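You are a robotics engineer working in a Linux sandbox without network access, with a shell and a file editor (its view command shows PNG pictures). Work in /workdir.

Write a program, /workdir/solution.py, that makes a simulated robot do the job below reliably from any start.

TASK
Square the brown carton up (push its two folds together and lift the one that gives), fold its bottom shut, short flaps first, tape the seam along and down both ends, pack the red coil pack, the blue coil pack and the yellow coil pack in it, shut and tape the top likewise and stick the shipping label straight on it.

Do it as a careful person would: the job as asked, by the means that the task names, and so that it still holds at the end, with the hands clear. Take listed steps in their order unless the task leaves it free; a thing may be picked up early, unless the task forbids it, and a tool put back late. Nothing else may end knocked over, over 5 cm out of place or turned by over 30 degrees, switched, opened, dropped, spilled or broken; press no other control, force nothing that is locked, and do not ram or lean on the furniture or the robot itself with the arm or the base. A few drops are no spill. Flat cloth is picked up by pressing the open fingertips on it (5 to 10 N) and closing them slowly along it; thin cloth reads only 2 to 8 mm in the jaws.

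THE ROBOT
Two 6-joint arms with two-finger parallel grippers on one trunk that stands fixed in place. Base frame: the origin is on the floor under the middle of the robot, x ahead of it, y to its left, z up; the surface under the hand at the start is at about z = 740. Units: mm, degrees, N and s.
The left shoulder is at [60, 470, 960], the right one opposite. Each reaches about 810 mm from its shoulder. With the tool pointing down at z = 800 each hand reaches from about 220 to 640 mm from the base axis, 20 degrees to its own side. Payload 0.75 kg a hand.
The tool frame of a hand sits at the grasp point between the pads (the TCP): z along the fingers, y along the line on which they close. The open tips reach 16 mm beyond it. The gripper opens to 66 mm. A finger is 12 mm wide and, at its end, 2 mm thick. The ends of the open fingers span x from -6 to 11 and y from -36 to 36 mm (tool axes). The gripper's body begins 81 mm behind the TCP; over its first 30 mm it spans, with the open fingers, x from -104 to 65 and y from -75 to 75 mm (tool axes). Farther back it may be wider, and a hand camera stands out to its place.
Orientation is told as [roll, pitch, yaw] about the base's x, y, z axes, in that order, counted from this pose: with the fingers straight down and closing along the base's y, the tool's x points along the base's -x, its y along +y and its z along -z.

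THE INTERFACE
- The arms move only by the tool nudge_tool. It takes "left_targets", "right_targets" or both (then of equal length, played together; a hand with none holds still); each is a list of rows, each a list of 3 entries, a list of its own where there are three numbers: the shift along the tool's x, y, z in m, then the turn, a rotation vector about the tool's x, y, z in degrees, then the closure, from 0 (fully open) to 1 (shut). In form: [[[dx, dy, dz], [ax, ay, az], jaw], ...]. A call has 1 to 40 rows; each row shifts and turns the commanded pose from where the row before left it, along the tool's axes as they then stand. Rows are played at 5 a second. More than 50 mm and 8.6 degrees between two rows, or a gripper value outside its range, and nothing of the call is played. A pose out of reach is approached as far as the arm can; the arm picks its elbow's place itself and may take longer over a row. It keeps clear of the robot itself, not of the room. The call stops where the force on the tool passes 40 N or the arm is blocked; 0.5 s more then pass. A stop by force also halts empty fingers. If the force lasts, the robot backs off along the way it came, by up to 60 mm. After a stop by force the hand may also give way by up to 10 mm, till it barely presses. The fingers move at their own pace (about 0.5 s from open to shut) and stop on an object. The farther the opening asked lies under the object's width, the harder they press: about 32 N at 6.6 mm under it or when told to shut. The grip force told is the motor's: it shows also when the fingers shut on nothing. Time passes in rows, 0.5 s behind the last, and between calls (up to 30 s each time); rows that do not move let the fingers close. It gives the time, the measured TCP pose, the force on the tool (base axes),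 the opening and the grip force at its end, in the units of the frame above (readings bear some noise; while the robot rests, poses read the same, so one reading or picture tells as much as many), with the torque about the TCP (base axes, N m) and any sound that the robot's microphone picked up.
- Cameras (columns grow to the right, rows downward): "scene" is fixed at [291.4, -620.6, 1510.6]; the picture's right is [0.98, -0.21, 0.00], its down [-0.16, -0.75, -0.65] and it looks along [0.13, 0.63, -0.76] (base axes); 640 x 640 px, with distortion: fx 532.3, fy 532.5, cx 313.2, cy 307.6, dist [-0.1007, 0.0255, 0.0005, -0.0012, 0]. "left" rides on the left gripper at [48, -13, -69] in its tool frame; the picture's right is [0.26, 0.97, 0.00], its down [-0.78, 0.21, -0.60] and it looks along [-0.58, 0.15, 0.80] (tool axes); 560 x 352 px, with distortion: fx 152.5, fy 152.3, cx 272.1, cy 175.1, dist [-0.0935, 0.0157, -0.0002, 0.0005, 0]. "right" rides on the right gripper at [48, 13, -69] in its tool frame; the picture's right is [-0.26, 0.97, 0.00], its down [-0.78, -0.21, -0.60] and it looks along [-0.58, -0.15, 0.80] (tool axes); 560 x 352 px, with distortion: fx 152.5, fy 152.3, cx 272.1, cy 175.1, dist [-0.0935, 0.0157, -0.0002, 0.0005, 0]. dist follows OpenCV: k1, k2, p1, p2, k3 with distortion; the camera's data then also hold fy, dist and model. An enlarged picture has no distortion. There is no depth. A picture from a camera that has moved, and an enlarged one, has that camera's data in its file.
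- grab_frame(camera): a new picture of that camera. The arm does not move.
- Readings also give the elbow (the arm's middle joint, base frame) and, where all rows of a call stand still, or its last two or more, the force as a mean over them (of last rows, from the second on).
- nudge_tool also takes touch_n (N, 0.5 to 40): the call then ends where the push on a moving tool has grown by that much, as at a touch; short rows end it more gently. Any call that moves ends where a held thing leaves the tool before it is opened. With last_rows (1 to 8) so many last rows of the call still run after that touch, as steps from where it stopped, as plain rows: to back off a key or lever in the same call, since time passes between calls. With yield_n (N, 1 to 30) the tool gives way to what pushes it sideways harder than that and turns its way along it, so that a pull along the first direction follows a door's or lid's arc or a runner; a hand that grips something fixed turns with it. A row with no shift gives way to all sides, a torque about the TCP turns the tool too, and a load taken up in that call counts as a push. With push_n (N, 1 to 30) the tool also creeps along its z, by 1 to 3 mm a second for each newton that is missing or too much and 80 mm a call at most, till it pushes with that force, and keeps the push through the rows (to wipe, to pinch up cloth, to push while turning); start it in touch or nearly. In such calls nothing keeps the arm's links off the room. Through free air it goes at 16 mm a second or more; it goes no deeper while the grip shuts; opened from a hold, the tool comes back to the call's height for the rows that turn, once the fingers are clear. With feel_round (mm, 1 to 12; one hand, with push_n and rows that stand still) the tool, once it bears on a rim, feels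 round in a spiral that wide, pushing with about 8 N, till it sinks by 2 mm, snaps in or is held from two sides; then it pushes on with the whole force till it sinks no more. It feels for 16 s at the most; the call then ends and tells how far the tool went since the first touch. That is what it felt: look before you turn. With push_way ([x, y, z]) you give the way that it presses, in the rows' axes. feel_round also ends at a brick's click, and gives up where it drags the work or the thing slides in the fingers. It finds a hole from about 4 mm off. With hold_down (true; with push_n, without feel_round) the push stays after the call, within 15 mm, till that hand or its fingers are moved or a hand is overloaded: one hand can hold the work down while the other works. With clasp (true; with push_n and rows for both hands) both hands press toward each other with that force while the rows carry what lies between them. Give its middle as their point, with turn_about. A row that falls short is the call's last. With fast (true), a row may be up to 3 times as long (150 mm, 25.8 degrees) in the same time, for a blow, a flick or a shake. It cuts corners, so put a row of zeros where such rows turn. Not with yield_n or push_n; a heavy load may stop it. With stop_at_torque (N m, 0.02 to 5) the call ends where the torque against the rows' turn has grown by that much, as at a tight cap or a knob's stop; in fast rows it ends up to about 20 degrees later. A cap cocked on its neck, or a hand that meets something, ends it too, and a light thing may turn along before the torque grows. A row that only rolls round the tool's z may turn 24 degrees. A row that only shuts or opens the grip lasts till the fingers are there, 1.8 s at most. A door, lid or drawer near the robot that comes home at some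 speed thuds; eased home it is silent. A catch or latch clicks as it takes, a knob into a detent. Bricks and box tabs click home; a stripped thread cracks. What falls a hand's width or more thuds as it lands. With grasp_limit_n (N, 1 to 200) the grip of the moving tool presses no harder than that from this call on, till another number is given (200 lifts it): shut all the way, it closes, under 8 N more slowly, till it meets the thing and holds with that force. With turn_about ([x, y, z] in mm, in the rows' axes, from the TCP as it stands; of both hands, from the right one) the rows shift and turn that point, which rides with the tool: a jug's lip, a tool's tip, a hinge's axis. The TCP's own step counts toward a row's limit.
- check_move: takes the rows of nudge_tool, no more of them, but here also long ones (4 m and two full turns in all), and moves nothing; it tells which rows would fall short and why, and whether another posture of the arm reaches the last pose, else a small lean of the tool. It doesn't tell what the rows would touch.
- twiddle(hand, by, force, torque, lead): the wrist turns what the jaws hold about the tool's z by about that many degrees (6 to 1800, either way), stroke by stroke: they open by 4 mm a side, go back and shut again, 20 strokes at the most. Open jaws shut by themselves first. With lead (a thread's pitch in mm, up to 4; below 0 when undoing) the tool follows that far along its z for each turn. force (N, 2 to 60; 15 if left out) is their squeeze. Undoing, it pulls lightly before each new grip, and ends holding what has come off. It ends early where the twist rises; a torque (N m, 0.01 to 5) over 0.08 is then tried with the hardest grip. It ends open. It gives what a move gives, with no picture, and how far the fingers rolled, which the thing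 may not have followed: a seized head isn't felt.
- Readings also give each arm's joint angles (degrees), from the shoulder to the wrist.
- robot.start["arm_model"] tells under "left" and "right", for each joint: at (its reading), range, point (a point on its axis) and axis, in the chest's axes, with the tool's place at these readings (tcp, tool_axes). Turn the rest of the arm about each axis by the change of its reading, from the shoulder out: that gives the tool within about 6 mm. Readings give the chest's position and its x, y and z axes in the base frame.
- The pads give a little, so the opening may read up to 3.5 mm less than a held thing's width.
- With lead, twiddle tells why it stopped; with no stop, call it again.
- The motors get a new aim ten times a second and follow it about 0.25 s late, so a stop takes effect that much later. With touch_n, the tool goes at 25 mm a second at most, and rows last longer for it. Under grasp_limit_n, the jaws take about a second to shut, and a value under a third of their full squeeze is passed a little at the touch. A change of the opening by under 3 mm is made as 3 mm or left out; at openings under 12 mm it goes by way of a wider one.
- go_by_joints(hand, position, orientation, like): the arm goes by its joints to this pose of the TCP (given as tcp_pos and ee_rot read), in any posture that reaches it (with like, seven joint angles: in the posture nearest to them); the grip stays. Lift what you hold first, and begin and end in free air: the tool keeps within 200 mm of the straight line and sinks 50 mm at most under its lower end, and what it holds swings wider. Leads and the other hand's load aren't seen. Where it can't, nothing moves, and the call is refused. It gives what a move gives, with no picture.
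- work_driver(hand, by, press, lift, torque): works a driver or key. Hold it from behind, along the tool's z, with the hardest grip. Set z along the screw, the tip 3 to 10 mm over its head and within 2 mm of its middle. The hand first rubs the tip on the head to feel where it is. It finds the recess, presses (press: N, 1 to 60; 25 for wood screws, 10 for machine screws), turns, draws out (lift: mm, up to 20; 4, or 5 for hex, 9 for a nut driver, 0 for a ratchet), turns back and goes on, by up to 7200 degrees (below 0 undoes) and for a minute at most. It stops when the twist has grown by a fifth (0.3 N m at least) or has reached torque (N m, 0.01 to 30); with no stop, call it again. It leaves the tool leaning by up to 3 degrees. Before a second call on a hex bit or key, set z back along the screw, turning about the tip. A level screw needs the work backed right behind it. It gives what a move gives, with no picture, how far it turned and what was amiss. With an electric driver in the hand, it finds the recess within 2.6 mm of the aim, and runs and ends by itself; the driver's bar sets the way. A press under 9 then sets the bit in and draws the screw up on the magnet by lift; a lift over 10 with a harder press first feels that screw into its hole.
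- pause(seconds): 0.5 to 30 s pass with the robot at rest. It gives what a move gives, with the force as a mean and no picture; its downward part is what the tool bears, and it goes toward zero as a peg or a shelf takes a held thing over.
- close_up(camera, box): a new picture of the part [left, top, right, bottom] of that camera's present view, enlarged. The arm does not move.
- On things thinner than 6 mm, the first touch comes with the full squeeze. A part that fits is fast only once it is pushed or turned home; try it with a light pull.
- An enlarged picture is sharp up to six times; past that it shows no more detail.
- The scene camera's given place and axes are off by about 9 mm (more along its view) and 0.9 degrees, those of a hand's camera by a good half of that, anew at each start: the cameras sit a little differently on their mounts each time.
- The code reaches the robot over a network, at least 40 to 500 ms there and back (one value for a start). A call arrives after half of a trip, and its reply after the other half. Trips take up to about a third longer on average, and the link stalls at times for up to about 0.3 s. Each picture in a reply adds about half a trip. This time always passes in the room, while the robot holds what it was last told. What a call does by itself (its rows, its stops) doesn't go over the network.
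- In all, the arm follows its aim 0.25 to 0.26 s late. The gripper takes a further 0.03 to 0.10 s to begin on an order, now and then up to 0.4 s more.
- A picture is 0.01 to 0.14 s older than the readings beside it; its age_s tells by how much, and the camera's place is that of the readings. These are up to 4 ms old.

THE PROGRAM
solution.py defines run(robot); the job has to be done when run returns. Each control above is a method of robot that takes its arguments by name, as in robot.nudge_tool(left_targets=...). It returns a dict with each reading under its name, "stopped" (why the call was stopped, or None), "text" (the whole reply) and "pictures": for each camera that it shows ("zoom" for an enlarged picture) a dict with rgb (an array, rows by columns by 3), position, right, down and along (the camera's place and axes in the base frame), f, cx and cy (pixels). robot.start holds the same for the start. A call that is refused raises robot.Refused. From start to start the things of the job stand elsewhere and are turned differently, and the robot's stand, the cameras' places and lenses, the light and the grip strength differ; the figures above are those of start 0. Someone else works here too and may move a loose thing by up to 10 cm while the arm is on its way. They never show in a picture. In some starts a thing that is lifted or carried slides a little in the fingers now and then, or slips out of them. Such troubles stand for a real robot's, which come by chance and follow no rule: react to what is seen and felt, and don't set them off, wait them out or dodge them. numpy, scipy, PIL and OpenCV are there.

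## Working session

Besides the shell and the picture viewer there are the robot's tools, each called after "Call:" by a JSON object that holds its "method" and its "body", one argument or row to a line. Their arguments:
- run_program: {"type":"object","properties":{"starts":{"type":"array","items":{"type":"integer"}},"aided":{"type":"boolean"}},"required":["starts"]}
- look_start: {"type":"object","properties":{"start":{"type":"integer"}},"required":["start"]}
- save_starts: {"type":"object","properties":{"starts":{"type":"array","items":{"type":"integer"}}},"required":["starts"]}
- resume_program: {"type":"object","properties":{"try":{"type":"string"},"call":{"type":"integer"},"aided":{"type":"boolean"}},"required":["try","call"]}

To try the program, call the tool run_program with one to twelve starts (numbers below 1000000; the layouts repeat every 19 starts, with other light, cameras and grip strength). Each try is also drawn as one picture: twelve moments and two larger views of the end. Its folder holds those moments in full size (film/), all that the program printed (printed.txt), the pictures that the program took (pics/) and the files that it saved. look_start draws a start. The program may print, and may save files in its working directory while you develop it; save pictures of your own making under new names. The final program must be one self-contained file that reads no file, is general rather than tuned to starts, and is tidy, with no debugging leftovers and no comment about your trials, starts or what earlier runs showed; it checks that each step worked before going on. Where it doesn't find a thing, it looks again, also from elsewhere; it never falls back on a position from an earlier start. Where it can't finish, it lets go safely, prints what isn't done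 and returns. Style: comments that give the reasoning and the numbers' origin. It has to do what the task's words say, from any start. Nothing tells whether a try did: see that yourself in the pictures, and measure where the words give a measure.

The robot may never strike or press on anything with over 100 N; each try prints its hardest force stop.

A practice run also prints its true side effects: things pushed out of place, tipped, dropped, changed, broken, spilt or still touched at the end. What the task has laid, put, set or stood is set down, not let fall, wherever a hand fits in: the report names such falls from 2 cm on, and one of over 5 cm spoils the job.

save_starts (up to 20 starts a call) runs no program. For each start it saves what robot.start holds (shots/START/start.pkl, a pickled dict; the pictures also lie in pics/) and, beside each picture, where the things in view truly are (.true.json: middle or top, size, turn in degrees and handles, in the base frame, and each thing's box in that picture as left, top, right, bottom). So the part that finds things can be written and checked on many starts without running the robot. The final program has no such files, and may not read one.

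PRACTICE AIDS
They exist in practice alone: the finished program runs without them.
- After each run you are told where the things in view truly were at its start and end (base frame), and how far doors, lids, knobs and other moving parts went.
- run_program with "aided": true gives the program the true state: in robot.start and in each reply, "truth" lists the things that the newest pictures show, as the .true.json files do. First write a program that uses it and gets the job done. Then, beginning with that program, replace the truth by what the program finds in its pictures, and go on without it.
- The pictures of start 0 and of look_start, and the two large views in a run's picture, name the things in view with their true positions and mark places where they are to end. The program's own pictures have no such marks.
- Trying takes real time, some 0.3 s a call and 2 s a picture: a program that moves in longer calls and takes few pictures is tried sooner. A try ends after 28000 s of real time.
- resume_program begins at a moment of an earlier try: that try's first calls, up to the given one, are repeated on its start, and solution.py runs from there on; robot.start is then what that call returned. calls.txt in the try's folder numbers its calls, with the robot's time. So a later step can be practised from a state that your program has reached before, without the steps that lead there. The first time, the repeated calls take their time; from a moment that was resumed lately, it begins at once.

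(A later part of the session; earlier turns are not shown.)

```bash
cd /workdir && cat src/dev.py
```

```text
"""development helpers (never part of the final program)"""
import json, math, time, pickle, os, sys
import numpy as np
from scipy.spatial.transform import Rotation as Rot
np.set_printoptions(precision=1, suppress=True, linewidth=200)
DOWN = np.diag([-1.0, 1.0, -1.0])
X, Y, Z = np.eye(3)
def V(*a): return np.array(a, float)
def unit(v): v=np.asarray(v,float); return v/np.linalg.norm(v)
def rot(axis, deg): return Rot.from_rotvec(unit(axis)*math.radians(deg)).as_matrix()
def rv(R): return np.degrees(Rot.from_matrix(R).as_rotvec())
def rm(v): return Rot.from_rotvec(np.radians(v)).as_matrix()
def from_rpy(rpy): return Rot.from_euler('xyz', rpy, degrees=True).as_matrix() @ DOWN
def to_rpy(R): return Rot.from_matrix(R @ DOWN).as_euler('xyz', degrees=True)
def hd(deg): return V(math.cos(math.radians(deg)), math.sin(math.radians(deg)), 0)
def frame(z, y=None, x=None):
    z=unit(z)
    if y is not None:
        y=unit(y-z*(z@y)); x=np.cross(y,z)
    else:
        x=unit(x-z*(z@x)); y=np.cross(z,x)
    return np.stack([x,y,z],1)
SIDE={'left':-1,'right':1}
SH={'left':V(60,470,960),'right':V(60,-470,960)}
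UP,FORE,HAND,BEND=305.9,300.0,199.7,11.25
LIM=np.array([[-175,175],[-104,70],[2,178],[-175,175],[-105,126],[-175,175]],float)
def fk(h,q,full=False):
    s=SIDE[h]
    R0=rot(Z,s*q[0]); el=SH[h]+R0@rot(Y,q[1]+BEND)@V(0,0,UP)
    R2=R0@rot(Y,q[1]+q[2]); wr=el+R2@V(0,0,FORE)
    R=R2@rot(Z,s*q[3])@rot(Y,q[4])@rot(Z,s*q[5])
    p=wr+R[:,2]*HAND
    return (p,R,el,wr) if full else (p,R)
def ik(h,p,R,near=None):
    """all postures, nearest to `near` first"""
    s=SIDE[h]; w=p-R[:,2]*HAND-SH[h]; d=np.linalg.norm(w)
    if d>UP+FORE-1: return []
    q0=math.degrees(math.atan2(w[1],w[0])); a=math.degrees(math.atan2(math.hypot(w[0],w[1]),w[2]))
    b=math.degrees(math.acos(np.clip((UP**2+d*d-FORE**2)/(2*UP*d),-1,1))); c=math.degrees(math.acos(np.clip((FORE**2+d*d-UP**2)/(2*FORE*d),-1,1)))
    q1=a-b-BEND; q2=a+c-q1
    M=(rot(Z,q0)@rot(Y,q1+q2)).T@R; out=[]
    for sg in (1,-1):
        q4=sg*math.degrees(math.acos(np.clip(M[2,2],-1,1)))
        q3=math.degrees(math.atan2(sg*M[1,2],sg*M[0,2])); q5=math.degrees(math.atan2(sg*M[2,1],-sg*M[2,0]))
        out.append(V(s*q0,q1,q2,s*q3,q4,s*q5))
    if near is not None: out.sort(key=lambda q: np.abs(q-near).sum())
    return out
def margin(q): return np.minimum(q-LIM[:,0],LIM[:,1]-q).min()
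_log=None
def log(*a):
    global _log
    if _log is None: _log=open('log.txt','a')
    print(*a,file=_log,flush=True)
BAND=V(.13,1.0,.35,.25,.22,.25)
STIFF=V(200,80,155,46,107,22)
OFFS={5:{'left':V(.47,.13,-.3,-1.47,.38,1.18),'right':V(-.65,-.03,.22,1.84,-.89,-5.3)},
      15:{'left':V(-.29,-.11,.07,1.35,-.43,-2.6),'right':V(.43,.21,-.3,-.28,-.4,-1.05)}}
def tilt(d,a,x=None):
    """tool leaning by a degrees from straight down toward horizontal d; camera trails"""
    return frame(-Z*math.cos(math.radians(a))+d*math.sin(math.radians(a)),x=(-d-Z*1e-3 if a<80 else -Z) if x is None else x)
def tcp(tip,R): return tip-R[:,2]*16
BODY=np.array([[-6,36,16],[-6,-36,16],[11,36,16],[11,-36,16],[25,75,-81],[25,-75,-81],[-25,75,-81],[-25,-75,-81],[65,0,-60],[-104,0,-81],[-130,0,-110],[-130,0,-160]],float)
def lowest(p,R): return p[2]+(BODY@R[2]).min()
def follow(h,q,w):
    """worst margin (deg) along a path begun in posture q"""
    worst=min(margin(q),30)
    for a,c in zip(w,w[1:]):
        r=rv(a[1].T@c[1]); n=int(max(np.linalg.norm(c[0]-a[0])/25,np.linalg.norm(r)/5))+1
        for t in np.linspace(0,1,n+1)[1:]:
            qs=ik(h,a[0]+(c[0]-a[0])*t,a[1]@rm(r*t),q)
            if not qs: return -99
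            worst=min(worst,margin(qs[0]),35-np.abs(qs[0]-q).max()); q=qs[0]
    return worst
class Bot:
    def __init__(s,robot,state=None,start=None):
        s.robot=robot; s.n=0; s.r=None; s.T={}; s.extra={}; s.load={}; s.push={}; s.pushed={}
        if state:
            d=pickle.load(open(state,'rb')); s.__dict__.update(d); s.robot=robot
            s.take(robot.start); log('resumed',state,s.n)
        else:
            s.take(robot.start); s.cam0={k:v for k,v in robot.start['pictures']['scene'].items() if k!='rgb'}
            s.off=OFFS[start]; s.cmd={h:s.read(h) for h in SIDE}; s.jaw={h:0.0 for h in SIDE}
            s.qg={h:s.q(h) for h in SIDE}; s.lead={h:np.zeros(6) for h in SIDE}; s.goal={h:s.pose(h) for h in SIDE}
    def save(s,name=''):
        pickle.dump({k:v for k,v in s.__dict__.items() if k!='robot'},open(f'state_{name or s.n}.pkl','wb')); log('## checkpoint',name,'call',s.n)
    def take(s,r):
        if 'time' in r: s.r={k:v for k,v in r.items() if k!='pictures'}
        for t in r.get('truth') or []: s.T[t['name']]=t
    def call(s,name,**k):
        if type(s.robot).__name__=='Dry':
            s.n+=1
            for h in SIDE:
                s.r[h+'_tcp_pos']=s.cmd[h][0]; s.r[h+'_ee_rot']=to_rpy(s.cmd[h][1]); s.r[h+'_joint angles']=np.insert(s.qg[h],2,0)
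            return {'text':'','stopped':None,'pictures':{c:None for c in ('left','right','scene','zoom')}}
        s.n+=1; r=getattr(s.robot,name)(**k); s.take(r); return r
    def read(s,h): return V(*s.r[h+'_tcp_pos']),from_rpy(s.r[h+'_ee_rot'])
    def q(s,h):
        q=np.delete(V(*s.r[h+'_joint angles']),2); qs=ik(h,*s.read(h),q)
        return (qs[0] if qs and abs(q[4])>10 else q)+s.off[h]
    def pose(s,h): return fk(h,s.q(h))
    def force(s,h): return V(*s.r[h+'_ft_force'])
    def width(s,h): return s.r[h+'_gripper_width']
    def show(s,h,tag=''):
        p,R=s.pose(h); log(f"[{s.n}]",tag,h[0],p,'err',p-s.goal[h][0],rv(R@s.goal[h][1].T),'F',s.force(h).round(0),'w',s.width(h),'q',s.q(h).round(0))
    def angles(s,tag=''):
        c=s.T.get('brown carton',{}); A={n[13:]:round(t['now']) for n,t in s.T.items() if 'now' in t}
        log(f'[{s.n}]',tag,'carton',c.get('centre'),c.get('yaw'),c.get('tilt'),'wall',A.get('left wall'),*[f"{e} LRFB {[A.get(w+' '+e+' flap') for w in ('left','right','front','back')]}" for e in ('bottom','top')])
    def move(s,left=None,right=None,step=30,turn=7,settle=0,may_stop=False,**opt):
        """each hand: list of (p,R[,jaw]) true waypoints (None keeps), equal length"""
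        paths={h:w for h,w in (('left',left),('right',right)) if w is not None}
        paths={h:([w] if isinstance(w,tuple) else w) for h,w in paths.items()}
        cur={h:(s.goal[h][0],s.goal[h][1],s.jaw[h]) for h in paths}; seq={h:[] for h in paths}
        for i in range(len(next(iter(paths.values())))):
            nxt={}; hint={}
            for h in paths:
                w=tuple(paths[h][i])+(None,)*3; nxt[h]=tuple(c if a is None else a for a,c in zip(w,cur[h])); hint[h]=w[3]
            n=max(1,*[math.ceil(max(np.linalg.norm(nxt[h][0]-cur[h][0])/step,np.linalg.norm(rv(cur[h][1].T@nxt[h][1]))/min(turn,5.5))-1e-6) for h in paths])
            for h in paths:
                (p0,R0,j0),(p1,R1,j1)=cur[h],nxt[h]; a=rv(R0.T@R1)
                if hint[h] is None: seq[h]+=[(p0+(p1-p0)*k/n,R0@rm(a*k/n),j1,None) for k in range(1,n+1)]
                else:
                    q0=seq[h][-1][3] if seq[h] else s.qg[h]; seq[h]+=[fk(h,q)+(j1,q) for q in np.linspace(q0,hint[h],n+1)[1:]]
            cur=nxt
        for h in paths: seq[h]+=[seq[h][-1]]*settle
        N=len(next(iter(seq.values()))); plan={h:[] for h in paths}
        for h in paths:
            q=s.qg[h]; lead=s.lead[h]
            for k,(p,R,j,qh) in enumerate(seq[h]):
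                qs=ik(h,p,R,q) if qh is None else [qh]
                if not qs or margin(qs[0])<0 or np.abs(qs[0]-q).max()>60:
                    log('!! ik trouble',h,k,N,p,q,qs[0] if qs else None); raise RuntimeError('ik')
                lead=np.clip(lead+(qs[0]-q)/0.25,-1,1); q=qs[0]
                tq=np.zeros(6)
                if h in s.load: tq+=torques(h,q,p+R@s.load[h][1],Z*s.load[h][0])
                F0=s.pushed.get(h,0*Z); F1,at=s.push.get(h,(0*Z,V(0,0,16))); tq+=torques(h,q,p+R@at,F0+(F1-F0)*min(1,(k+1)/min(N,5)))
                plan[h].append((fk(h,q-s.off[h]+lead*BAND+np.degrees(tq/STIFF)),q,lead,(p,R),j))
            s.pushed[h]=s.push[h][0] if h in s.push else 0*Z
        fine={h:[] for h in paths}; last={h:s.cmd[h] for h in paths}
        for k in range(N):
            n=max(math.ceil(max(np.linalg.norm(plan[h][k][0][0]-last[h][0])/49,np.linalg.norm(rv(last[h][1].T@plan[h][k][0][1]))/8.5,.01)) for h in paths)
            for h in paths:
                (p0,R0),(p1,R1)=last[h],plan[h][k][0]; last[h]=(p1,R1)
                fine[h]+=[((p0+(p1-p0)*i/n,R0@rm(rv(R0.T@R1)*i/n)),)+plan[h][k][1:] for i in range(1,n+1)]
        plan=fine; N=len(next(iter(plan.values())))
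        for a in range(0,N,40):
            args=dict(opt); first={h:s.cmd[h] for h in paths}
            for h in paths:
                p,R=s.cmd[h]; rows=[]
                for (p1,R1),s.qg[h],s.lead[h],s.goal[h],s.jaw[h] in plan[h][a:a+40]:
                    rows.append([(R.T@(p1-p)/1000).tolist(),rv(R.T@R1).tolist(),float(s.jaw[h])]); p,R=p1,R1
                args[h+'_targets']=rows; s.cmd[h]=(p,R)
            r=s.call('nudge_tool',**args)
            notes=[l for l in r['text'].split('\n') if not any(l.startswith(k) for k in ('time','left_','right_','chest','stops so far')) and l and 'joints allow' not in l]
            s.heard=getattr(s,'heard',[])+[w.strip() for l in notes if l.startswith('heard:') for w in l[6:].split(',')]; notes=[l for l in notes if not l.startswith('heard: rip')]
            if notes: log(f'[{s.n}] note:',' | '.join(notes)[:300])
            if r['stopped']:
                for h in paths: s.cmd[h]=s.read(h); s.qg[h]=s.q(h); s.goal[h]=s.pose(h); s.lead[h]=np.zeros(6); s.pushed[h]=0*Z
                if not may_stop: raise RuntimeError('stopped')
                return r['stopped']
    def go(s,h,p=None,R=None,jaw=None,**k): return s.move(**{h:(p,R,jaw)},**k)
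    def path(s,h,w,**k): return s.move(**{h:w},**k)
    def by(s,h,d,**k): return s.go(h,s.goal[h][0]+V(*d),**k)
    def joints(s,h,p,R,like=None):
        q=ik(h,p,R,s.qg[h] if like is None else like); q=[a for a in q if margin(a)>0][0]; pc,Rc=fk(h,q-s.off[h])
        r=s.call('go_by_joints',hand=h,position=pc.tolist(),orientation=to_rpy(Rc).tolist(),like=np.insert(q-s.off[h],2,0).tolist())
        s.cmd[h]=(pc,Rc); s.qg[h]=q; s.goal[h]=(p,R); s.lead[h]=np.zeros(6)
        if r['stopped']: log('joints stopped',r['stopped'])
    def jgo(s,h,p,R,like=None,speed=4,**k):
        q0=s.qg[h]; q1=[a for a in ik(h,p,R,q0 if like is None else V(*like)) if margin(a)>0][0]; n=int(np.abs(q1-q0).sum()/speed/1.5)+1
        return s.path(h,[fk(h,q0+(q1-q0)*i/n) for i in range(1,n+1)],step=45,turn=9,**k)
    def travel(s,left=None,right=None,above=0,**k):
        """free move to the first pose of each list, in the posture that suits the rest"""
        W={h:([w] if isinstance(w,tuple) else w) for h,w in (('left',left),('right',right)) if w is not None}; Q={}
        for h,w in W.items():
            c=[(follow(h,q,w)-np.abs(q-s.qg[h]).sum()/100,q) for q in ik(h,*w[0][:2])]
            if not c or max(a for a,_ in c)<-8: log('!! no posture',h,[(round(a),q) for a,q in c]); raise RuntimeError('posture')
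            Q[h]=max(c,key=lambda a:a[0])[1]
        n=int(max(np.abs(Q[h]-s.qg[h]).sum()/9 for h in W))+2; out={}
        for h,w in W.items():
            q0=s.qg[h]; w0,w1=fk(h,q0,1)[3],fk(h,Q[h],1)[3]; rows=[]
            l0,l1=(min(above,lowest(*fk(h,q))) for q in (q0,Q[h]))
            for t in np.linspace(0,1,n+1)[1:]:
                q=q0+(Q[h]-q0)*t; wr=w0+(w1-w0)*t; need=min(above,l0+t*600,l1+(1-t)*600)
                for _ in range(6):
                    a=ik(h,wr-Z*HAND,DOWN)
                    if not a: wr=SH[h]+(wr-SH[h])*.98; continue
                    q[:3]=a[0][:3]; wr=wr+Z*max(0,need-lowest(*fk(h,q)))
                rows.append(fk(h,q)+((w[0][2] if len(w[0])>2 else None),q))
            out[h]=rows
        for h in list(out):
            rows=out[h]; low=[i for i,w in enumerate(rows[:-1]) if abs(w[3][4])<22]
            if low:
                if low[0]: s.move(**{h:rows[:low[0]]},step=45,turn=9)
                w=rows[low[-1]+1]; s.joints(h,w[0],w[1],w[3]); s.move(**{h:rows[low[-1]+1:]},step=45,turn=9,**k); del out[h]
        r=s.move(**out,step=45,turn=9,**k) if out else None
        for h in W:
            if np.abs(s.q(h)-Q[h]).max()>25 and type(s.robot).__name__!='Dry': log('!! posture differs',h,s.q(h),Q[h])
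        return r
    def look(s,cam): return s.call('grab_frame',camera=cam)['pictures'][cam]
    def zoom(s,cam,box): return s.call('close_up',camera=cam,box=[int(v) for v in box])['pictures']['zoom']
    def snap(s,p,size=400):
        c=s.cam0; d=V(*p)-c['position']; z=d@c['along']; x,y=d@c['right']/z,d@c['down']/z; r2=x*x+y*y; k=1+c['dist'][0]*r2+c['dist'][1]*r2*r2
        u,v=c['cx']+c['f']*x*k,c['cy']+c['f']*y*k; w=min(size/2/z*c['f'],319); u=np.clip(u,w,639-w); v=np.clip(v,w,639-w)
        return s.zoom('scene',[u-w,v-w,u+w,v+w])
    def gun(s,h='right',tag=''):
        g=s.T['red tape gun']; p,R=s.pose(h); c=V(*g['centre']); hp=V(*g['handles'][0])
        log(f'[{s.n}]',tag,'gun',c,g['yaw'],g['tilt'],'in tool',R.T@(c-p),'phi',round(math.degrees(math.atan2((c-hp)@R[:,2],(c-hp)@R[:,0]))),'yaw',round(math.degrees(math.asin((c-hp)@R[:,1]/np.linalg.norm(c-hp)))+11),'w',s.width(h),'F',s.force(h).round(0),'err',p-s.goal[h][0],*[(k,v) for k,v in g.items() if k not in('name','centre','yaw','tilt','size','handles','box','foot_top_z')])
    def held(s,h='right'):
        g=s.T['red tape gun']; p,R=s.pose(h); c=R.T@(V(*g['centre'])-p); d=c-R.T@(V(*g['handles'][0])-p)
        return hold(math.degrees(math.atan2(d[2],d[0])),c)
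    def aim(s,h,campos,target,xhint):
        a=unit(V(-.58,-.15*SIDE[h],.8)); R=frame(unit(target-campos),x=xhint)@frame(a,x=X).T
        return campos-R@V(48,13*SIDE[h],-69),R
def gun_axes(d,lean):
    w=np.cross(Z,d); l=math.radians(lean); u=-Z*math.cos(l)+d*math.sin(l); return np.stack([u,np.cross(w,u),w],1)
def hold(phi,c):
    f=math.radians(phi); u=V(math.cos(f),0,math.sin(f)); w=V(math.sin(f),0,-math.cos(f)); G=np.stack([u,np.cross(w,u),w],1)
    return G,V(*c)+G@V(137.6,-46,0)
def gun_pose(H,roller,d,lean):
    R=gun_axes(d,lean)@H[0].T; return roller-R@H[1],R
def axes(h,q):
    s=SIDE[h]; R0=rot(Z,s*q[0]); el=SH[h]+R0@rot(Y,q[1]+BEND)@V(0,0,UP); R2=R0@rot(Y,q[1]+q[2]); wr=el+R2@V(0,0,FORE)
    R3=R2@rot(Z,s*q[3]); R=R3@rot(Y,q[4])@rot(Z,s*q[5])
    return np.array([s*Z,R0[:,1],R0[:,1],s*R2[:,2],R3[:,1],s*R[:,2]]),np.array([SH[h],SH[h],el,wr,wr,wr])
def torques(h,q,p,F,M=np.zeros(3)):
    A,P=axes(h,q); return (A*(np.cross((p-P)/1000,F)+M)).sum(1)

def gun_state(b):
    """true roller centre and axes from truth"""
    g=b.T['red tape gun']; p,R=b.pose('right'); G,_=b.held(); c=V(*g['centre']); d=c-V(*g['handles'][0]); G=R@G
    G=Rot.align_vectors([unit(d),G[:,2]],[unit(V(93,18,0)),Z],weights=[100,1])[0].as_matrix()
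    return c+G@V(137.6,-46,0),G
```

```bash
cd /workdir && cat src/steps.py
```

```text
from dev import *
def sin(a): return math.sin(math.radians(a))
def cos(a): return math.cos(math.radians(a))
def hook(P,d,lean,down=-Z):
    R=frame(down*cos(lean)+d*sin(lean),x=-d*cos(lean)+down*sin(lean))
    return P+R[:,0]*6-R[:,2]*16,R
def stick(P,d,lean,x):
    R=frame(-Z*cos(lean)+d*sin(lean),x=x); return P-R[:,2]*16-R[:,0]*2.5,R
TIP=V(0,0,16)
def carton(b,fresh=True):
    """centre M and axes [e,n,bottom] from truth"""
    if type(b.robot).__name__=='Dry': return b.extra['pose']
    T={t['name'][13:]:V(*t.get('centre',t.get('top'))) for t in b.call('grab_frame',camera='scene')['truth'] if t['name'].startswith('brown carton')}
    model={'':V(0,-77,0),'left wall':V(-112,0,0),'right wall':V(112,0,0),'back wall':V(0,77,0),'inside':V(0,0,44.5)}
    k=[n for n in model if n in T]; A=np.array([model[n] for n in k]); B=np.array([T[n] for n in k])
    R=Rot.align_vectors(B-B.mean(0),A-A.mean(0))[0].as_matrix(); M=B.mean(0)-R@A.mean(0)
    i=np.abs(R[2]).argmax(); R=Rot.align_vectors([Z*np.sign(R[2,i])],[R[:,i]])[0].as_matrix()@R
    log('carton',M,'e',R[:,0].round(2)*100,'bottom',R[:,2].round(2)*100,len(k),'res',np.abs(A@R.T+M-B).max().round(1)); b.extra['pose']=(M,R); return M,R
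def square(b):
    c=b.T['brown carton']; e=hd(c['yaw']); O=V(*c['centre']); O[2]=740
    A=O-110*e; C=O+260*e
    L=lambda s,z=0,t=16: hook(A+e*s+Z*(z+17*sin(t)),e,t); R=lambda s,z=0: hook(C-e*s+Z*(z+9),-e,33)
    b.move(left=L(-12,60),right=R(-12,60))
    b.move(left=L(-8,-2),right=R(-8,-3),step=10)
    b.move(left=L(6,-2),right=R(8,-3),step=3)
    b.push['right']=(-e*12,V(-6,0,16)); b.go('right',settle=3)
    c=b.T['brown carton']; e=hd(c['yaw']); O=V(*c['centre']); O[2]=740; A=O-110*e; B=O+110*e+4*Z
    def d(t): return e*cos(t)+Z*sin(t)
    def arc(t): return hook(B+150*d(t),-e,np.interp(t,[20,70,85,140],[33,8,0,-25]))
    def swing(a0,a1,N,left=None,T=0):
        m=(a0+a1)/2; b.push['right']=(-d(m)*N+d(m+90)*T,V(-6,0,16)); w=[arc(t) for t in np.linspace(a0,a1,5)]
        b.move(right=w,left=None if left is None else [L(2,0,t) for t in np.linspace(*left,5)],step=6); b.angles(f'aim {a1}')
    swing(4,12,16); swing(14,30,10); swing(34,50,8,(16,30)); swing(54,72,8)
    b.path('left',[(b.goal['left'][0]-e*25+Z*30,None),(b.goal['left'][0]-e*145+Z*190,None)])
    swing(74,90,6); swing(94,110,5); swing(114,126,4,T=3); swing(128,136,3,T=5)
    b.call('pause',seconds=10); b.angles('held')
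    del b.push['right']; b.path('right',[arc(t) for t in range(130,84,-5)],step=8)
    b.by('right',e*90+Z*20); b.angles('released')
    b.extra['pose']=(O+79*Z,np.stack([e,Z,np.cross(e,Z)],1))
def tumble(b,M,K,M1,K1,P,down,beta=83,F=10,jaw=.15):
    """carton at M with axes K goes to M1,K1; P contact middle and down (camera side) in the carton's axes"""
    def hands(M,K,gap=0): return {h:hook(M+K@(P+X*s*(114+gap)+down*-8.5),-s*K[:,0],beta,K@down)+(jaw,) for h,s in SIDE.items()}
    def moves(poses,**k): b.move(**{h:[hands(*p)[h] for p in poses] for h in SIDE},**k)
    def squeeze(K):
        for h,s in SIDE.items(): b.push[h]=(-s*K[:,0]*F+Z*1.1,TIP)
    w=rv(K1@K.T); poses=[(V(*M[:2],max(M[2]+30,880)),K)]
    for t in np.linspace(0,1,7)[1:]: poses.append((V(*(M+(M1-M)*t)[:2],915 if t<1 else max(M1[2]+30,860)),rm(w*t)@K))
    b.travel(**{h:[hands(*p)[h] for p in [(M+Z*60,K,20),(M,K)]+poses+[(M1,K1),(M1+Z*60,K1,20)]] for h in SIDE},above=900)
    moves([(M,K,14)],step=12); moves([(M,K,0)],step=8)
    squeeze(K); moves([(M,K,0)],settle=4); b.show('left'); b.show('right')
    for p in poses: squeeze(p[1]); moves([p],step=12)
    b.angles('turned')
    moves([(M1-Z*4,K1)],step=6,settle=1); b.show('left'); b.show('right')
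    b.push.clear(); moves([(M1,K1,12),(M1+Z*70,K1,25)],step=8); b.extra['pose']=(M1,K1)
def fork(P,d,lean,out,roll,finger,width=66):
    """hand with its jaws along `out`, rolled; P = tip of the outer (+1) or inner (-1) finger"""
    c=out*cos(roll)+Z*sin(roll); down=out*sin(roll)-Z*cos(roll)
    R=frame(down*cos(lean)+d*sin(lean),x=-d*cos(lean)+down*sin(lean))
    return P-finger*c*(width/2+1)-R[:,2]*16-R[:,0]*2.5,R,1-width/66
class Top:
    """the four upper flaps of a standing carton"""
    def __init__(s,M,K):
        s.e=K[:,0]*np.sign(-K[1,0]); s.f=np.cross(Z,s.e); s.O=M+Z*51
    def short(t,s,a,r,gap=0): return t.O-Z*4+s*t.e*110+r*(Z*cos(a)-s*t.e*sin(a))+(4+gap)*(s*t.e*cos(a)+Z*sin(a))
    def long(t,s,a,r,along,gap=0): return t.O+t.e*along+s*t.f*75+r*(Z*cos(a)-s*t.f*sin(a))+(4+gap)*(s*t.f*cos(a)+Z*sin(a))
def crease(b,M,K,tests=((120,10),)):
    t=Top(M,K); e,f=t.e,t.f
    def H(s,a,gap=0):
        lean=44; r=np.interp(a,[0,50,90,120],[62,60,45,36])
        return fork(t.short(s,a,r,gap+8.5*abs(cos(a+lean))),-s*e,lean,f,0,0,46)
    def moves(A,gap=0,**k): b.move(**{h:[H(s,a,gap) for a in A] for h,s in SIDE.items()},**k)
    b.travel(**{h:[H(s,0,45),H(s,60),H(s,120)] for h,s in SIDE.items()},above=M[2]+140)
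    moves([0],8,step=15); a0=0
    for a1,T in tests:
        for h,s in SIDE.items(): b.push[h]=((-s*e*cos(a1)-Z*sin(a1))*(2 if a1<100 else 5),TIP)
        moves(np.linspace(a0,a1,8),step=8,settle=1); b.angles(f'short {a1}')
        b.call('pause',seconds=T); b.push.clear(); a0=a1*.3
        moves(np.linspace(a1,a0,5),8,step=12); b.angles(f'released after {T}')
    b.move(**{h:(b.goal[h][0]+Z*50+s*e*60,None) for h,s in SIDE.items()}); b.angles('released')
def pinch(t,side,end,a,back=0,w=0,lean=55):
    u=Z*cos(a)-side*t.f*sin(a); R=frame(-u*cos(lean)-end*t.e*sin(lean),x=end*t.e*cos(lean)-u*sin(lean))
    return t.long(side,a,63,end*100,-2)-R[:,2]*back,R,1-w/66
def fold(b,M,K):
    t=Top(M,K); e,f,O=t.e,t.f,t.O
    W=lambda z,w=66: (O-f*5+Z*(z+16),frame(-Z,x=-f),1-w/66)
    FAR=lambda *a: pinch(t,1,-1,*a); NEAR=lambda *a: pinch(t,-1,1,*a)
    b.travel(right=[W(90,50),W(-20)],left=[FAR(0,60,50),FAR(0),FAR(35),FAR(70)],above=M[2]+140)
    b.go('right',*W(12,50),step=15); b.go('right',*W(12),settle=2); b.angles('in')
    b.push['right']=(-Z*2,TIP)
    for z in (0,-10,-18): b.go('right',*W(z),step=4,settle=1); b.angles(f'wedge {z}'); b.show('right')
    b.snap(O,500); b.look('right')
    b.go('left',*FAR(0,0,50),step=12); b.go('left',*FAR(0),settle=3); b.show('left')
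    b.push['left']=(-Z*3,TIP)
    for a0,a1 in ((0,20),(25,40),(45,60)): b.path('left',[FAR(a) for a in np.linspace(a0,a1,4)],step=6,turn=3); b.angles(f'far {a1}')
    b.show('left'); b.snap(O,500)
    del b.push['right']; b.go('right',*W(-18,40)); b.go('right',*W(100,40),step=15); b.angles('wedge out')
    b.path('left',[FAR(a) for a in (65,70,75)],step=6,turn=3); b.angles('far 75')
    b.travel(right=[NEAR(0,60,50),NEAR(0),NEAR(35),NEAR(75)],above=M[2]+140)
    b.go('right',*NEAR(0,0,50),step=12); b.go('right',*NEAR(0),settle=3); b.push['right']=(-Z*3,TIP)
    b.path('right',[NEAR(a) for a in range(5,76,10)],step=6,turn=3); b.angles('near 75'); b.snap(O,500)
    b.call('pause',seconds=6); b.push.clear()
    for w in ((55,0,0),(46,0,25),(46,60,25)): b.move(left=FAR(*w),right=NEAR(*w),step=10,settle=1)
    b.angles('released'); b.snap(O,500)
def take_gun(b,phi=72):
    b.travel(right=(V(340,-470,960),frame(-Z,x=-Y),.1),above=1010); b.look('right'); b.T.setdefault('red tape gun',{'centre':[351,-566,769],'yaw':-90,'tilt':0,'handles':[[333,-473,769]]})
    g=b.T['red tape gun']; u=hd(g['yaw']); v=np.cross(Z,u); P=V(*g['centre'])-u*72-v*18; P[2]=777; b.extra['gun home']=(P,u)
    R=frame(-Z,x=u); b.go('right',P+Z*110,R)
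    b.go('right',P+Z*30); b.go('right',P,step=8,settle=1); b.go('right',jaw=1,settle=4); b.gun(tag='grip')
    b.load['right']=(2.5,V(0,0,12)); b.go('right',P+Z*60+u*10,step=12); b.gun(tag='60')
    b.go('right',P+Z*170+u*50,step=15); b.gun(tag='170'); b.load['right']=(4.5,V(0,0,110))
    b.go('right',P+Z*250+u*70,step=15); b.gun(tag='250')
    if type(b.robot).__name__=='Dry': return
    G=b.held()[0]; a=phi-math.degrees(math.atan2(G[2,0],G[0,0]))
    b.go('right',R=rot(np.cross(Z,u),-a)@R,turn=3,settle=3); b.gun(tag='tilt'); b.go('right',R=R); b.gun(tag='back')
def swivel(b,M,K,M1,yaw,leans=(35,24),F=6):
    e=Top(M,K).e; a0=math.degrees(math.atan2(e[1],e[0]))
    def hands(t,gap=0,up=0):
        e=hd(a0+(yaw-a0)*t); c=M+(M1-M)*min(1,t*3)+Z*(up+15)
        return {h:hook(c+s*e*(114+gap),-s*e,l)+(0,) for (h,s),l in zip(SIDE.items(),leans)}
    def moves(P,**k): b.move(**{h:[hands(*p)[h] for p in P] for h in SIDE},**k)
    b.travel(**{h:[hands(*p)[h] for p in [(0,25,70),(0,),(.5,),(1,),(1,20,60)]] for h in SIDE},above=M[2]+125)
    moves([(0,15)]); moves([(0,)],step=8)
    for t0,t1 in ((0,.33),(.33,.67),(.67,1)):
        for h,s in SIDE.items(): b.push[h]=(-s*hd(a0+(yaw-a0)*(t0+t1)/2)*F,TIP)
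        moves([(t,) for t in np.linspace(t0,t1,4)],step=10,turn=4)
    b.push.clear(); moves([(1,15),(1,20,60)])
    b.extra['pose']=(M1,rot(Z,yaw-a0)@K)
def put_gun(b):
    P,u=b.extra['gun home']; R=frame(-Z,x=u)
    b.travel(right=[(P+Z*230+u*65,R),(P,R)],above=1100)
    b.go('right',P+Z*170+u*65,step=12); b.gun(tag='170'); b.load['right']=(2.5,V(0,0,12))
    for z,a in ((130,42),(90,20),(50,8),(20,2)): b.go('right',P+Z*z+u*a,step=8); b.gun(tag=z)
    del b.load['right']; b.go('right',P,step=5,settle=2); b.gun(tag=0); b.go('right',jaw=.2,settle=3); b.go('right',P+Z*110); b.look('right'); b.gun(tag='put')
class Gun:
    def __init__(s,b,M,K):
        t=Top(M,K); s.b=b; s.M=M; s.d,s.f,s.O=-t.e,t.f,t.O+4*Z; s.A=np.stack([s.d,s.f,Z],1); s.dry=type(b.robot).__name__=='Dry'
        s.H0=hold(72,(29,-15.4,79)) if s.dry else b.held(); s.w0=b.width('right'); s.bias=np.zeros(3); s.sign=1; s.delta=0
        b.load['right']=(4.5,s.H0[1]+s.H0[0]@V(-112,51,0))
    def H(s,delta):
        G,r=s.H0; T=rot(G[:,2],delta); g=V(2,0,10); return T@G,g+T@(r-g)
    def pose(s,a,z,lean,delta=0): return gun_pose(s.H(delta),s.O+s.A@(V(a,0,z)+s.bias),s.d,lean)
    def where(s):
        s.delta=s.sign*min(6,max(0,s.b.width('right')-s.w0)*4.8); p,R=s.b.pose('right'); return s.A.T@(p+R@s.H(s.delta)[1]-s.O)
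    def go(s,a,z,lean,Fd,Fz,delta=0,trim=(),**k):
        b=s.b; b.push['right']=(s.d*Fd-Z*Fz,s.H0[1]); b.heard=[]; k.setdefault('step',4); b.go('right',*s.pose(a,z,lean,delta),**k); x=s.where()
        for i in trim: s.bias[i]+=(V(a,0,z)-x)[i]*.7*(not s.dry)
        b.look('scene'); r,A=gun_state(b); r=s.A.T@(r-s.O); c=s.A.T@(V(*b.T['brown carton']['centre'])+s.f*77-s.M)
        log(f'[{b.n}]',a,z,lean,'F',Fd,Fz,'true',r,'est',x,'delta',round(s.delta,1),'bias',s.bias.round(),'lean',round(math.degrees(math.atan2(A[:,0]@s.d,-A[2,0]))),'carton',c.round(),b.heard)
        return b.heard
def tape(b,M,K):
    g=Gun(b,M,K); O,d,f=g.O,g.d,g.f
    g.go(-134,-50,3,0,0,trim=(1,2)); g.sign=1
    for F in (3,5,7,9):
        if g.go(-128,-50,3,F,0,6,trim=(1,2),settle=3): break
    g.go(-128,-30,3,F+1,0,6,trim=(1,)); g.go(-128,-10,3,F+1,0,6,trim=(1,))
    g.go(-130,-10,0,0,0,0,settle=3); g.go(-126,14,-3,0,0,trim=(1,)); g.go(-106,17,-8,0,0,trim=(0,1))
    g.go(-101,14,-8,0,2,settle=1); g.go(-96,14,-9,1,6,2,settle=2); g.go(-50,14,-18,2,7,6,trim=(1,))
    del b.push['left']; b.by('left',Z*15,step=5); b.by('left',Z*25+f*40+d*20)
    L=lambda z: hook(O+d*40+f*55+Z*z,hd(-85),58)+(1,)
    b.go('left',*L(40)); b.go('left',*L(0),step=8); b.push['left']=(-Z*7,TIP); b.go('left',settle=3); b.show('left')
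    g.go(25,14,-30,2,7,6,trim=(0,1)); g.go(85,14,-40,2,7,6,trim=(0,1)); g.go(103,14,-42,2,7,6,trim=(1,)); b.save('corner')
    g.go(103,16,-55,0,0,0); g.sign=-1; g.go(126,14,-62,0,0); g.go(134,-8,-62,0,0,trim=(0,1,2))
    for F in (0,3,6,9,12,15,18):
        if g.go(128,-8,-62,-F,0,g.delta,trim=(1,2),settle=2): break
    for z in (-30,-50): g.go(128,z,-62,-F-2,0,-6,trim=(1,))
    b.snap(O+d*114,200); b.save('down')
    for l in (-48,-42,-36,-30):
        if g.go(128,-50,l,-F,0,-6,turn=2,settle=1): break
    g.go(165,-40,-40,0,0); b.snap(O,350); del b.push['right'],b.push['left']
    b.by('left',Z*80+Y*40); b.go('right',*g.pose(160,60,-40),step=15); b.go('right',*g.pose(0,80,-20))

def pack(b,M,K,name,s,roll,lean=24,off=25,n0=-36,nose=0):
    t=Top(M,K); e,f=t.e,t.f; floor=748
    b.travel(left=(V(380,150,1010),tilt(X,10)),above=960); b.look('left')
    p=b.T[name]; a=hd(p['yaw']+90); a*=np.sign(a[0]); C=V(*p['centre']); R=tilt(a,lean); tip=C+a*off+Z*7
    G=(tip-R[:,2]*16-R[:,0]*2.5,R); A=np.stack([a,np.cross(Z,a),Z],1)
    def at(C1,A1): T=A1@A.T; return C1+T@(G[0]-C),T@R
    A1=rot(f,-roll*np.sign(s+1e-6)+1e-9)@rot(e,nose+1e-9)@np.stack([f,-e,Z],1); C1=M+e*s-f*(n0+off); C1[2]=floor+22*cos(roll)+27*sin(roll)+52*sin(nose)
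    b.travel(left=[(G[0]+Z*70,R,0),G,(G[0]+Z*190,R),at(C1+Z*180,A1),at(C1,A1)],above=850)
    b.go('left',*G,step=12,settle=1); b.go('left',jaw=1,settle=3); b.load['left']=(1.5,V(0,0,20))
    b.go('left',G[0]+Z*200); b.look('left'); pp,RR=b.pose('left'); log('in hand',RR.T@(V(*b.T[name]['centre'])-pp),'planned',R.T@(C-G[0]),b.T[name]['tilt'],'F',b.force('left'))
    b.go('left',*at(C1+Z*180,A1)); b.show('left','above'); b.look('left')
    for z in (70,10,-3):
        b.go('left',*at(C1+Z*z,A1),step=10,settle=1); b.show('left',f'z {z}'); b.look('scene'); b.angles(); log('   pack',V(*b.T[name]['centre'])-C1,b.T[name]['tilt'])
    del b.load['left']; b.go('left',jaw=0,settle=3); b.look('left'); log('   pack',V(*b.T[name]['centre'])-M,b.T[name]['tilt'],b.T[name]['yaw'])
    b.go('left',*at(C1+Z*160,A1),step=15); b.look('left'); b.look('scene'); b.angles(); log('   pack',V(*b.T[name]['centre'])-M,b.T[name]['tilt'],b.T[name]['yaw'])
```

```bash
cd /workdir && cat src/vis.py; echo ------; cat tmp/cal2.py; echo ------; cat last.sh; echo -----; cat film.sh; echo ----; cat dry.py; echo ----; cat tmp/lay.py; ls tmp runs | head -150
```

```text
import cv2, numpy as np, math
from dev import *
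class Cam:
    def __init__(s,pic,pos=None,R=None):
        s.rgb=pic.get('rgb'); s.pos=V(*pic['position']) if pos is None else pos
        if R is None:
            R=np.stack([pic['right'],pic['down'],pic['along']],1); u,_,vt=np.linalg.svd(R); R=u@vt
        s.R=R; s.f=V(pic['f'],pic.get('fy',pic['f'])); s.c=V(pic['cx'],pic['cy']); s.d=np.array(pic.get('dist',[0]*5),float); s.pic=pic
    def at(s,pos,R): return Cam(s.pic,pos,R)
    def project(s,P):
        Q=(np.asarray(P,float)-s.pos)@s.R; z=np.maximum(Q[...,2],1e-3); x,y=Q[...,0]/z,Q[...,1]/z; r2=x*x+y*y
        bad=r2>9; r2=np.minimum(r2,9)
        k1,k2,p1,p2,k3=s.d; k=1+r2*(k1+r2*(k2+r2*k3))
        uv=np.stack([x*k+2*p1*x*y+p2*(r2+2*x*x),y*k+p1*(r2+2*y*y)+2*p2*x*y],-1)*s.f+s.c
        uv[bad]=-1e4
        return uv
    def rays(s,uv):
        uv=np.asarray(uv,float); K=np.array([[s.f[0],0,s.c[0]],[0,s.f[1],s.c[1]],[0,0,1]])
        xy=cv2.undistortPointsIter(uv.reshape(-1,1,2),K,s.d,None,None,(3,30,1e-6)).reshape(uv.shape)
        return np.concatenate([xy,np.ones(uv.shape[:-1]+(1,))],-1)@s.R.T
    def on_plane(s,uv,z):
        d=s.rays(uv); return s.pos+d*((z-s.pos[2])/d[...,2])[...,None]
    def top(s,x0,x1,y0,y1,z,res=1.0):
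        """rectified view from above: rows = -x, columns = -y"""
        xs=np.arange(x1,x0,-res); ys=np.arange(y1,y0,-res); P=np.stack(np.broadcast_arrays(xs[:,None],ys[None,:],z),-1)
        uv=s.project(P).astype(np.float32); return cv2.remap(s.rgb,uv[...,0],uv[...,1],cv2.INTER_LINEAR)
def draw(cam,segs,im=None,col=(255,0,255),k=2):
    if im is None: im=cv2.resize(cam.rgb,None,fx=k,fy=k,interpolation=cv2.INTER_CUBIC)
    for a,b in segs:
        uv=cam.project(np.linspace(a,b,20)); uv=uv[uv[:,0]>-1e3]
        if len(uv)>1: cv2.polylines(im,[(((uv+0.5)*k-0.5)*16).astype(np.int32)],False,col,1,cv2.LINE_AA,4)
    return im
def save(ims,cols=2,out='/workdir/tmp/z.png'):
    h=max(i.shape[0] for i in ims); w=max(i.shape[1] for i in ims); rows=(len(ims)+cols-1)//cols
    W=np.zeros((h*rows,w*cols,3),np.uint8)
    for j,i in enumerate(ims):
        if i.ndim==2: i=np.dstack([i]*3)
        W[h*(j//cols):h*(j//cols)+i.shape[0],w*(j%cols):w*(j%cols)+i.shape[1]]=i
    cv2.imwrite(out,W[...,::-1])
CAL={(5,'left'):(V(-11.36,1.6,6.45,-.19,-.39,-.05),V(.47,.13,-.3,-1.47,.38,1.18)),(5,'right'):(V(-4.39,-.31,4.73,-.22,-.84,-3.19),V(-.65,-.03,.22,1.84,-.89,-2.5)),
     (15,'left'):(V(-6.16,4.14,3.35,.04,-.3,1.1),V(-.29,-.11,.07,1.35,-.43,-3.3)),(15,'right'):(V(4.59,-.2,-3.41,-.52,.21,.07),V(.43,.21,-.3,-.28,-.4,-1.05))}
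def truecam(pic,h,r,start=5):
    p=V(*r[h+'_tcp_pos']); R=from_rpy(r[h+'_ee_rot']); q=ik(h,p,R,np.delete(V(*r[h+'_joint angles']),2))[0]; cam=Cam(pic); m,off=CAL[start,h]
    p1,R1=fk(h,q+off); return cam.at(p1+R1@(R.T@(cam.pos-p)+m[:3]),R1@rm(m[3:])@R.T@cam.R)
def rect(cam,O,a,b,ra,rb,res=0.5,grid=20):
    A=np.arange(ra[0],ra[1],res); B=np.arange(rb[1],rb[0],-res); P=O+A[None,:,None]*a+B[:,None,None]*b
    uv=cam.project(P).astype(np.float32); im=cv2.remap(cam.rgb,uv[...,0],uv[...,1],cv2.INTER_CUBIC)
    if grid:
        for x in range(int(math.ceil(ra[0]/grid))*grid,int(ra[1]),grid):
            i=int((x-ra[0])/res); im[::3,i]=(255,255,0); cv2.putText(im,str(x),(i+1,10),0,0.33,(255,255,255))
        for y in range(int(math.ceil((rb[0]+1)/grid))*grid,int(rb[1]),grid):
            j=int((rb[1]-y)/res); im[j,::3]=(255,255,0); cv2.putText(im,str(y),(1,j-1),0,0.33,(255,255,255))
    return im
------
import sys; sys.path.insert(0,'/workdir/src'); sys.path.insert(0,'/workdir/tmp')
from cal1 import *
np.set_printoptions(precision=2)
def axes(h,q):
    s=SIDE[h]; R0=rot(Z,s*q[0]); el=SH[h]+R0@rot(Y,q[1]+BEND)@V(0,0,UP); R2=R0@rot(Y,q[1]+q[2]); wr=el+R2@V(0,0,FORE)
    R3=R2@rot(Z,s*q[3]); R=R3@rot(Y,q[4])@rot(Z,s*q[5])
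    return np.array([s*Z,R0[:,1],R0[:,1],s*R2[:,2],R3[:,1],s*R[:,2]]),np.array([SH[h],SH[h],el,wr,wr,wr]),R
def gtorque(h,q):
    A,P,R=axes(h,q); el,wr=P[2],P[3]
    M=[(0.8,SH[h]+(el-SH[h])*0.7,1),(0.75,el+(wr-el)*0.55,2),(0.8,wr+R[:,2]*85-R[:,0]*8,5)]
    return np.array([sum(A[j]@np.cross((c-P[j])/1000,-Z*9.81*m) for m,c,l in M if j<=l) for j in range(6)])
def run(runname,h,terms,fitgeo=True):
    D=pickle.load(open(runname+'/cal.pkl','rb')); F=[(i,f) for i,f in pickle.load(open(runname+'/fit.pkl','rb')) if D['data'][i]['h']==h and np.abs(f['x'][:3]).max()<30 and len(f['sm'])>40]
    obs=[]
    for i,f in F:
        d=D['data'][i]; r=d['r']; p=V(*r[h+'_tcp_pos']); R=from_rpy(r[h+'_ee_rot']); q=ik(h,p,R,np.delete(V(*r[h+'_joint angles']),2))[0]; cam=Cam(d['pic'])
        A,P,_=axes(h,q); Fm=V(*r[h+'_ft_force']); Mm=V(*r[h+'_torque']); fr=np.array([A[j]@(np.cross((p-P[j])/1000,Fm)+Mm) for j in range(6)])
        obs.append(dict(q=q,cam=cam,mp=R.T@(cam.pos-p),mR=R.T@cam.R,g=gtorque(h,q),fr=fr,f=f,p=p,R=R))
    names=['off']+terms
    def pose(x,o):
        dq=x[6:12].copy()
        for k,t in enumerate(terms):
            c=x[12+6*k:18+6*k]
            dq+=c*{'g':o['g'],'sg':np.tanh(o['g']/0.05),'fr':o['fr'],'sfr':np.tanh(o['fr']/0.05),'q':o['q']/100,'sin':np.sin(np.radians(o['q'])),'cos':np.cos(np.radians(o['q']))}[t]
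        return fk(h,o['q']+dq)
    n=12+6*len(terms)
    def res(x,per=False):
        S=model(D['T'],G0+x[n:n+19]); out=[]
        for o in obs:
            p,R=pose(x,o); cam=o['cam'].at(p+R@(o['mp']+x[:3])+x[-6:-3],rm(x[-3:])@R@rm(x[3:6])@o['mR']); f=o['f']
            out.append(((cam.project(geom(S,f['sm'])[0])-f['obs'])*f['n']).sum(1))
        if per: return out
        return np.concatenate(out+[x[:3]/5,x[3:6]/1,x[6:n]/5,x[n:n+19]/1,x[-6:-3]*(0.3 if BASE else 100),x[-3:]*100])
    r=least_squares(res,np.zeros(n+25),loss='soft_l1',f_scale=0.5,max_nfev=15); x=r.x
    per=res(x,True)
    print(runname[-7:],h,terms,'med',round(np.median(np.abs(np.concatenate(per))),3),'p90',round(np.percentile([np.median(np.abs(p)) for p in per],90),2),len(obs))
    print('    mount',x[:6],'base',x[-6:-3])
    for k,t in enumerate(names): print('   ',t,x[6+6*k:12+6*k])
    if VERB: print('    geo',(G0+x[n:n+19])[:10])
    return x
BASE=False;VERB=True
if __name__=='__main__':
  for rn in ('runs/007_start5','runs/007_start15'):
    for h in SIDE:
        for terms in eval(sys.argv[1]): run(rn,h,terms)
------
#!/bin/bash
# show log of the last run, make a sheet of its pictures (G = grep pattern on names)
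d=$(ls -d /workdir/runs/* | tail -1); echo $d; cut -c1-${W:-330} $d/log.txt | tail -n ${N:-100}; tail -n 5 $d/printed.txt
fs=$(ls $d/pics/*.png | grep -v "/000_" | grep -E "${G:-.}" | tail -n ${P:-12}); [ -n "$fs" ] && python3 /workdir/tools.py ${1:-3} ${2:-420} $fs
-----
#!/bin/bash
# film.sh first last [x0 y0 x1 y1]: cropped film frames of the last run -> tmp/z.png
python3 - "$@" <<'P'
import sys,glob
from PIL import Image,ImageDraw
d=sorted(glob.glob('/workdir/runs/*'))[-1]; a=[int(v) for v in sys.argv[1:]]; fs=sorted(glob.glob(d+'/film/*.png'))[a[0]:a[1]+1]; box=a[2:] or [200,70,460,330]
w=400; h=w*(box[3]-box[1])//(box[2]-box[0]); n=min(3,len(fs)); o=Image.new('RGB',(w*n,h*((len(fs)+2)//3)))
for i,f in enumerate(fs):
    im=Image.open(f).convert('RGB').crop(box).resize((w,h),Image.LANCZOS); ImageDraw.Draw(im).text((2,2),f.split('/')[-1],fill='red'); o.paste(im,(w*(i%3),h*(i//3)))
o.save('/workdir/tmp/z.png')
P
----
import sys,os,pickle,runpy,json,glob
sys.path.insert(0,'/workdir/src'); os.chdir('/workdir/tmp')
if os.path.exists('log.txt'): os.remove('log.txt')
import dev
class Dry: start={}
R=Dry
if len(sys.argv)>1:
    R.start=pickle.load(open(f'/workdir/shots/{sys.argv[1]}/start.pkl','rb')); R.start['truth']=[]
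    for f in glob.glob(f'/workdir/shots/{sys.argv[1]}/pics/*.true.json'):
        d=json.load(open(f)); R.start['truth']+=d if isinstance(d,list) else d['things']
    if sys.argv[1]=='5': R.start['truth'].append({'name':'red tape gun','centre':[351,-566,769],'yaw':-90,'tilt':0,'handles':[[333,-473,769]]})
try: runpy.run_path('/workdir/solution.py')['run'](R()); print('dry ok')
except Exception as e:
    import traceback; print([l.strip() for l in traceback.format_exc().split('\n') if 'solution.py' in l],repr(e)); os.system('tail -n 1 log.txt'); sys.exit(1)
----
import json,glob,pickle
L={}
for s in range(19):
    T={}
    for f in glob.glob(f'/workdir/shots/{s}/pics/*.true.json'):
        d=json.load(open(f)); d=d if isinstance(d,list) else d['things']
        for t in d: T[t['name']]=t
    L[s]=T
if __name__=='__main__':
  for s,T in L.items():
    def g(n):
        t=T.get(n); return '      -        ' if not t else '%4d %4d %4d |'%(t['centre'][0],t['centre'][1],t.get('yaw',0))
    print('%2d'%s,*[g(n) for n in ('brown carton','grey pack tray','yellow coil pack','red coil pack','shipping label','red tape gun')],[(n[:14],[int(v) for v in t['centre'][:2]]) for n,t in T.items() if not any(k in n for k in('carton','pack','label','gun')) and 'centre' in t])
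runs:
002_start0
003_start10
003_start4
003_start5
004_start0
005_start5
006_start5
007_start15
007_start5
008_start5
009_start5
010_start5
011_start5
012_start5
013_start5
014_start5
015_start5
016_start5
017_start5
018_start5
019_start5
020_start5
021_start5
022_start5
023_start5
024_start5
025_start5
026_start5
027_start5
028_start5
029_start5
030_start5
031_start5
032_start5
033_start5
034_start5
035_start5
036_start5
037_start5
038_start5
039_start5
040_start5
041_start5
042_start5
043_start5
044_start5
045_start5
046_start5
047_start5
048_start5
049_start5
050_start5
051_start5
052_start5
053_start5
054_start5
055_start5
056_start5
057_start5
058_start5
059_start5
060_start5
061_start5
062_start5
063_start5
064_start5
065_start5
067_start14
067_start7

tmp:
a.py
all0.png
all1.png
all2.png
cal1.py
cal2.py
lay.py
log.txt
reach.py
reach2.py
rec.pkl
s58.py
state_110.pkl
state_72.pkl
state_80.pkl
state_above.pkl
state_blue.pkl
state_corner.pkl
state_creased.pkl
state_down.pkl
state_gun.pkl
state_hard.pkl
state_held.pkl
state_laid.pkl
state_left.pkl
state_long.pkl
state_lying.pkl
state_moved.pkl
state_packed.pkl
state_packing.pkl
state_pinch.pkl
state_ready.pkl
state_red.pkl
state_short.pkl
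state_shut.pkl
state_sole.pkl
state_sq.pkl
state_stand.pkl
state_taped.pkl
state_top.pkl
state_upright.pkl
t1.py
t2.py
t3.py
t4.py
t5.py
z.png
```

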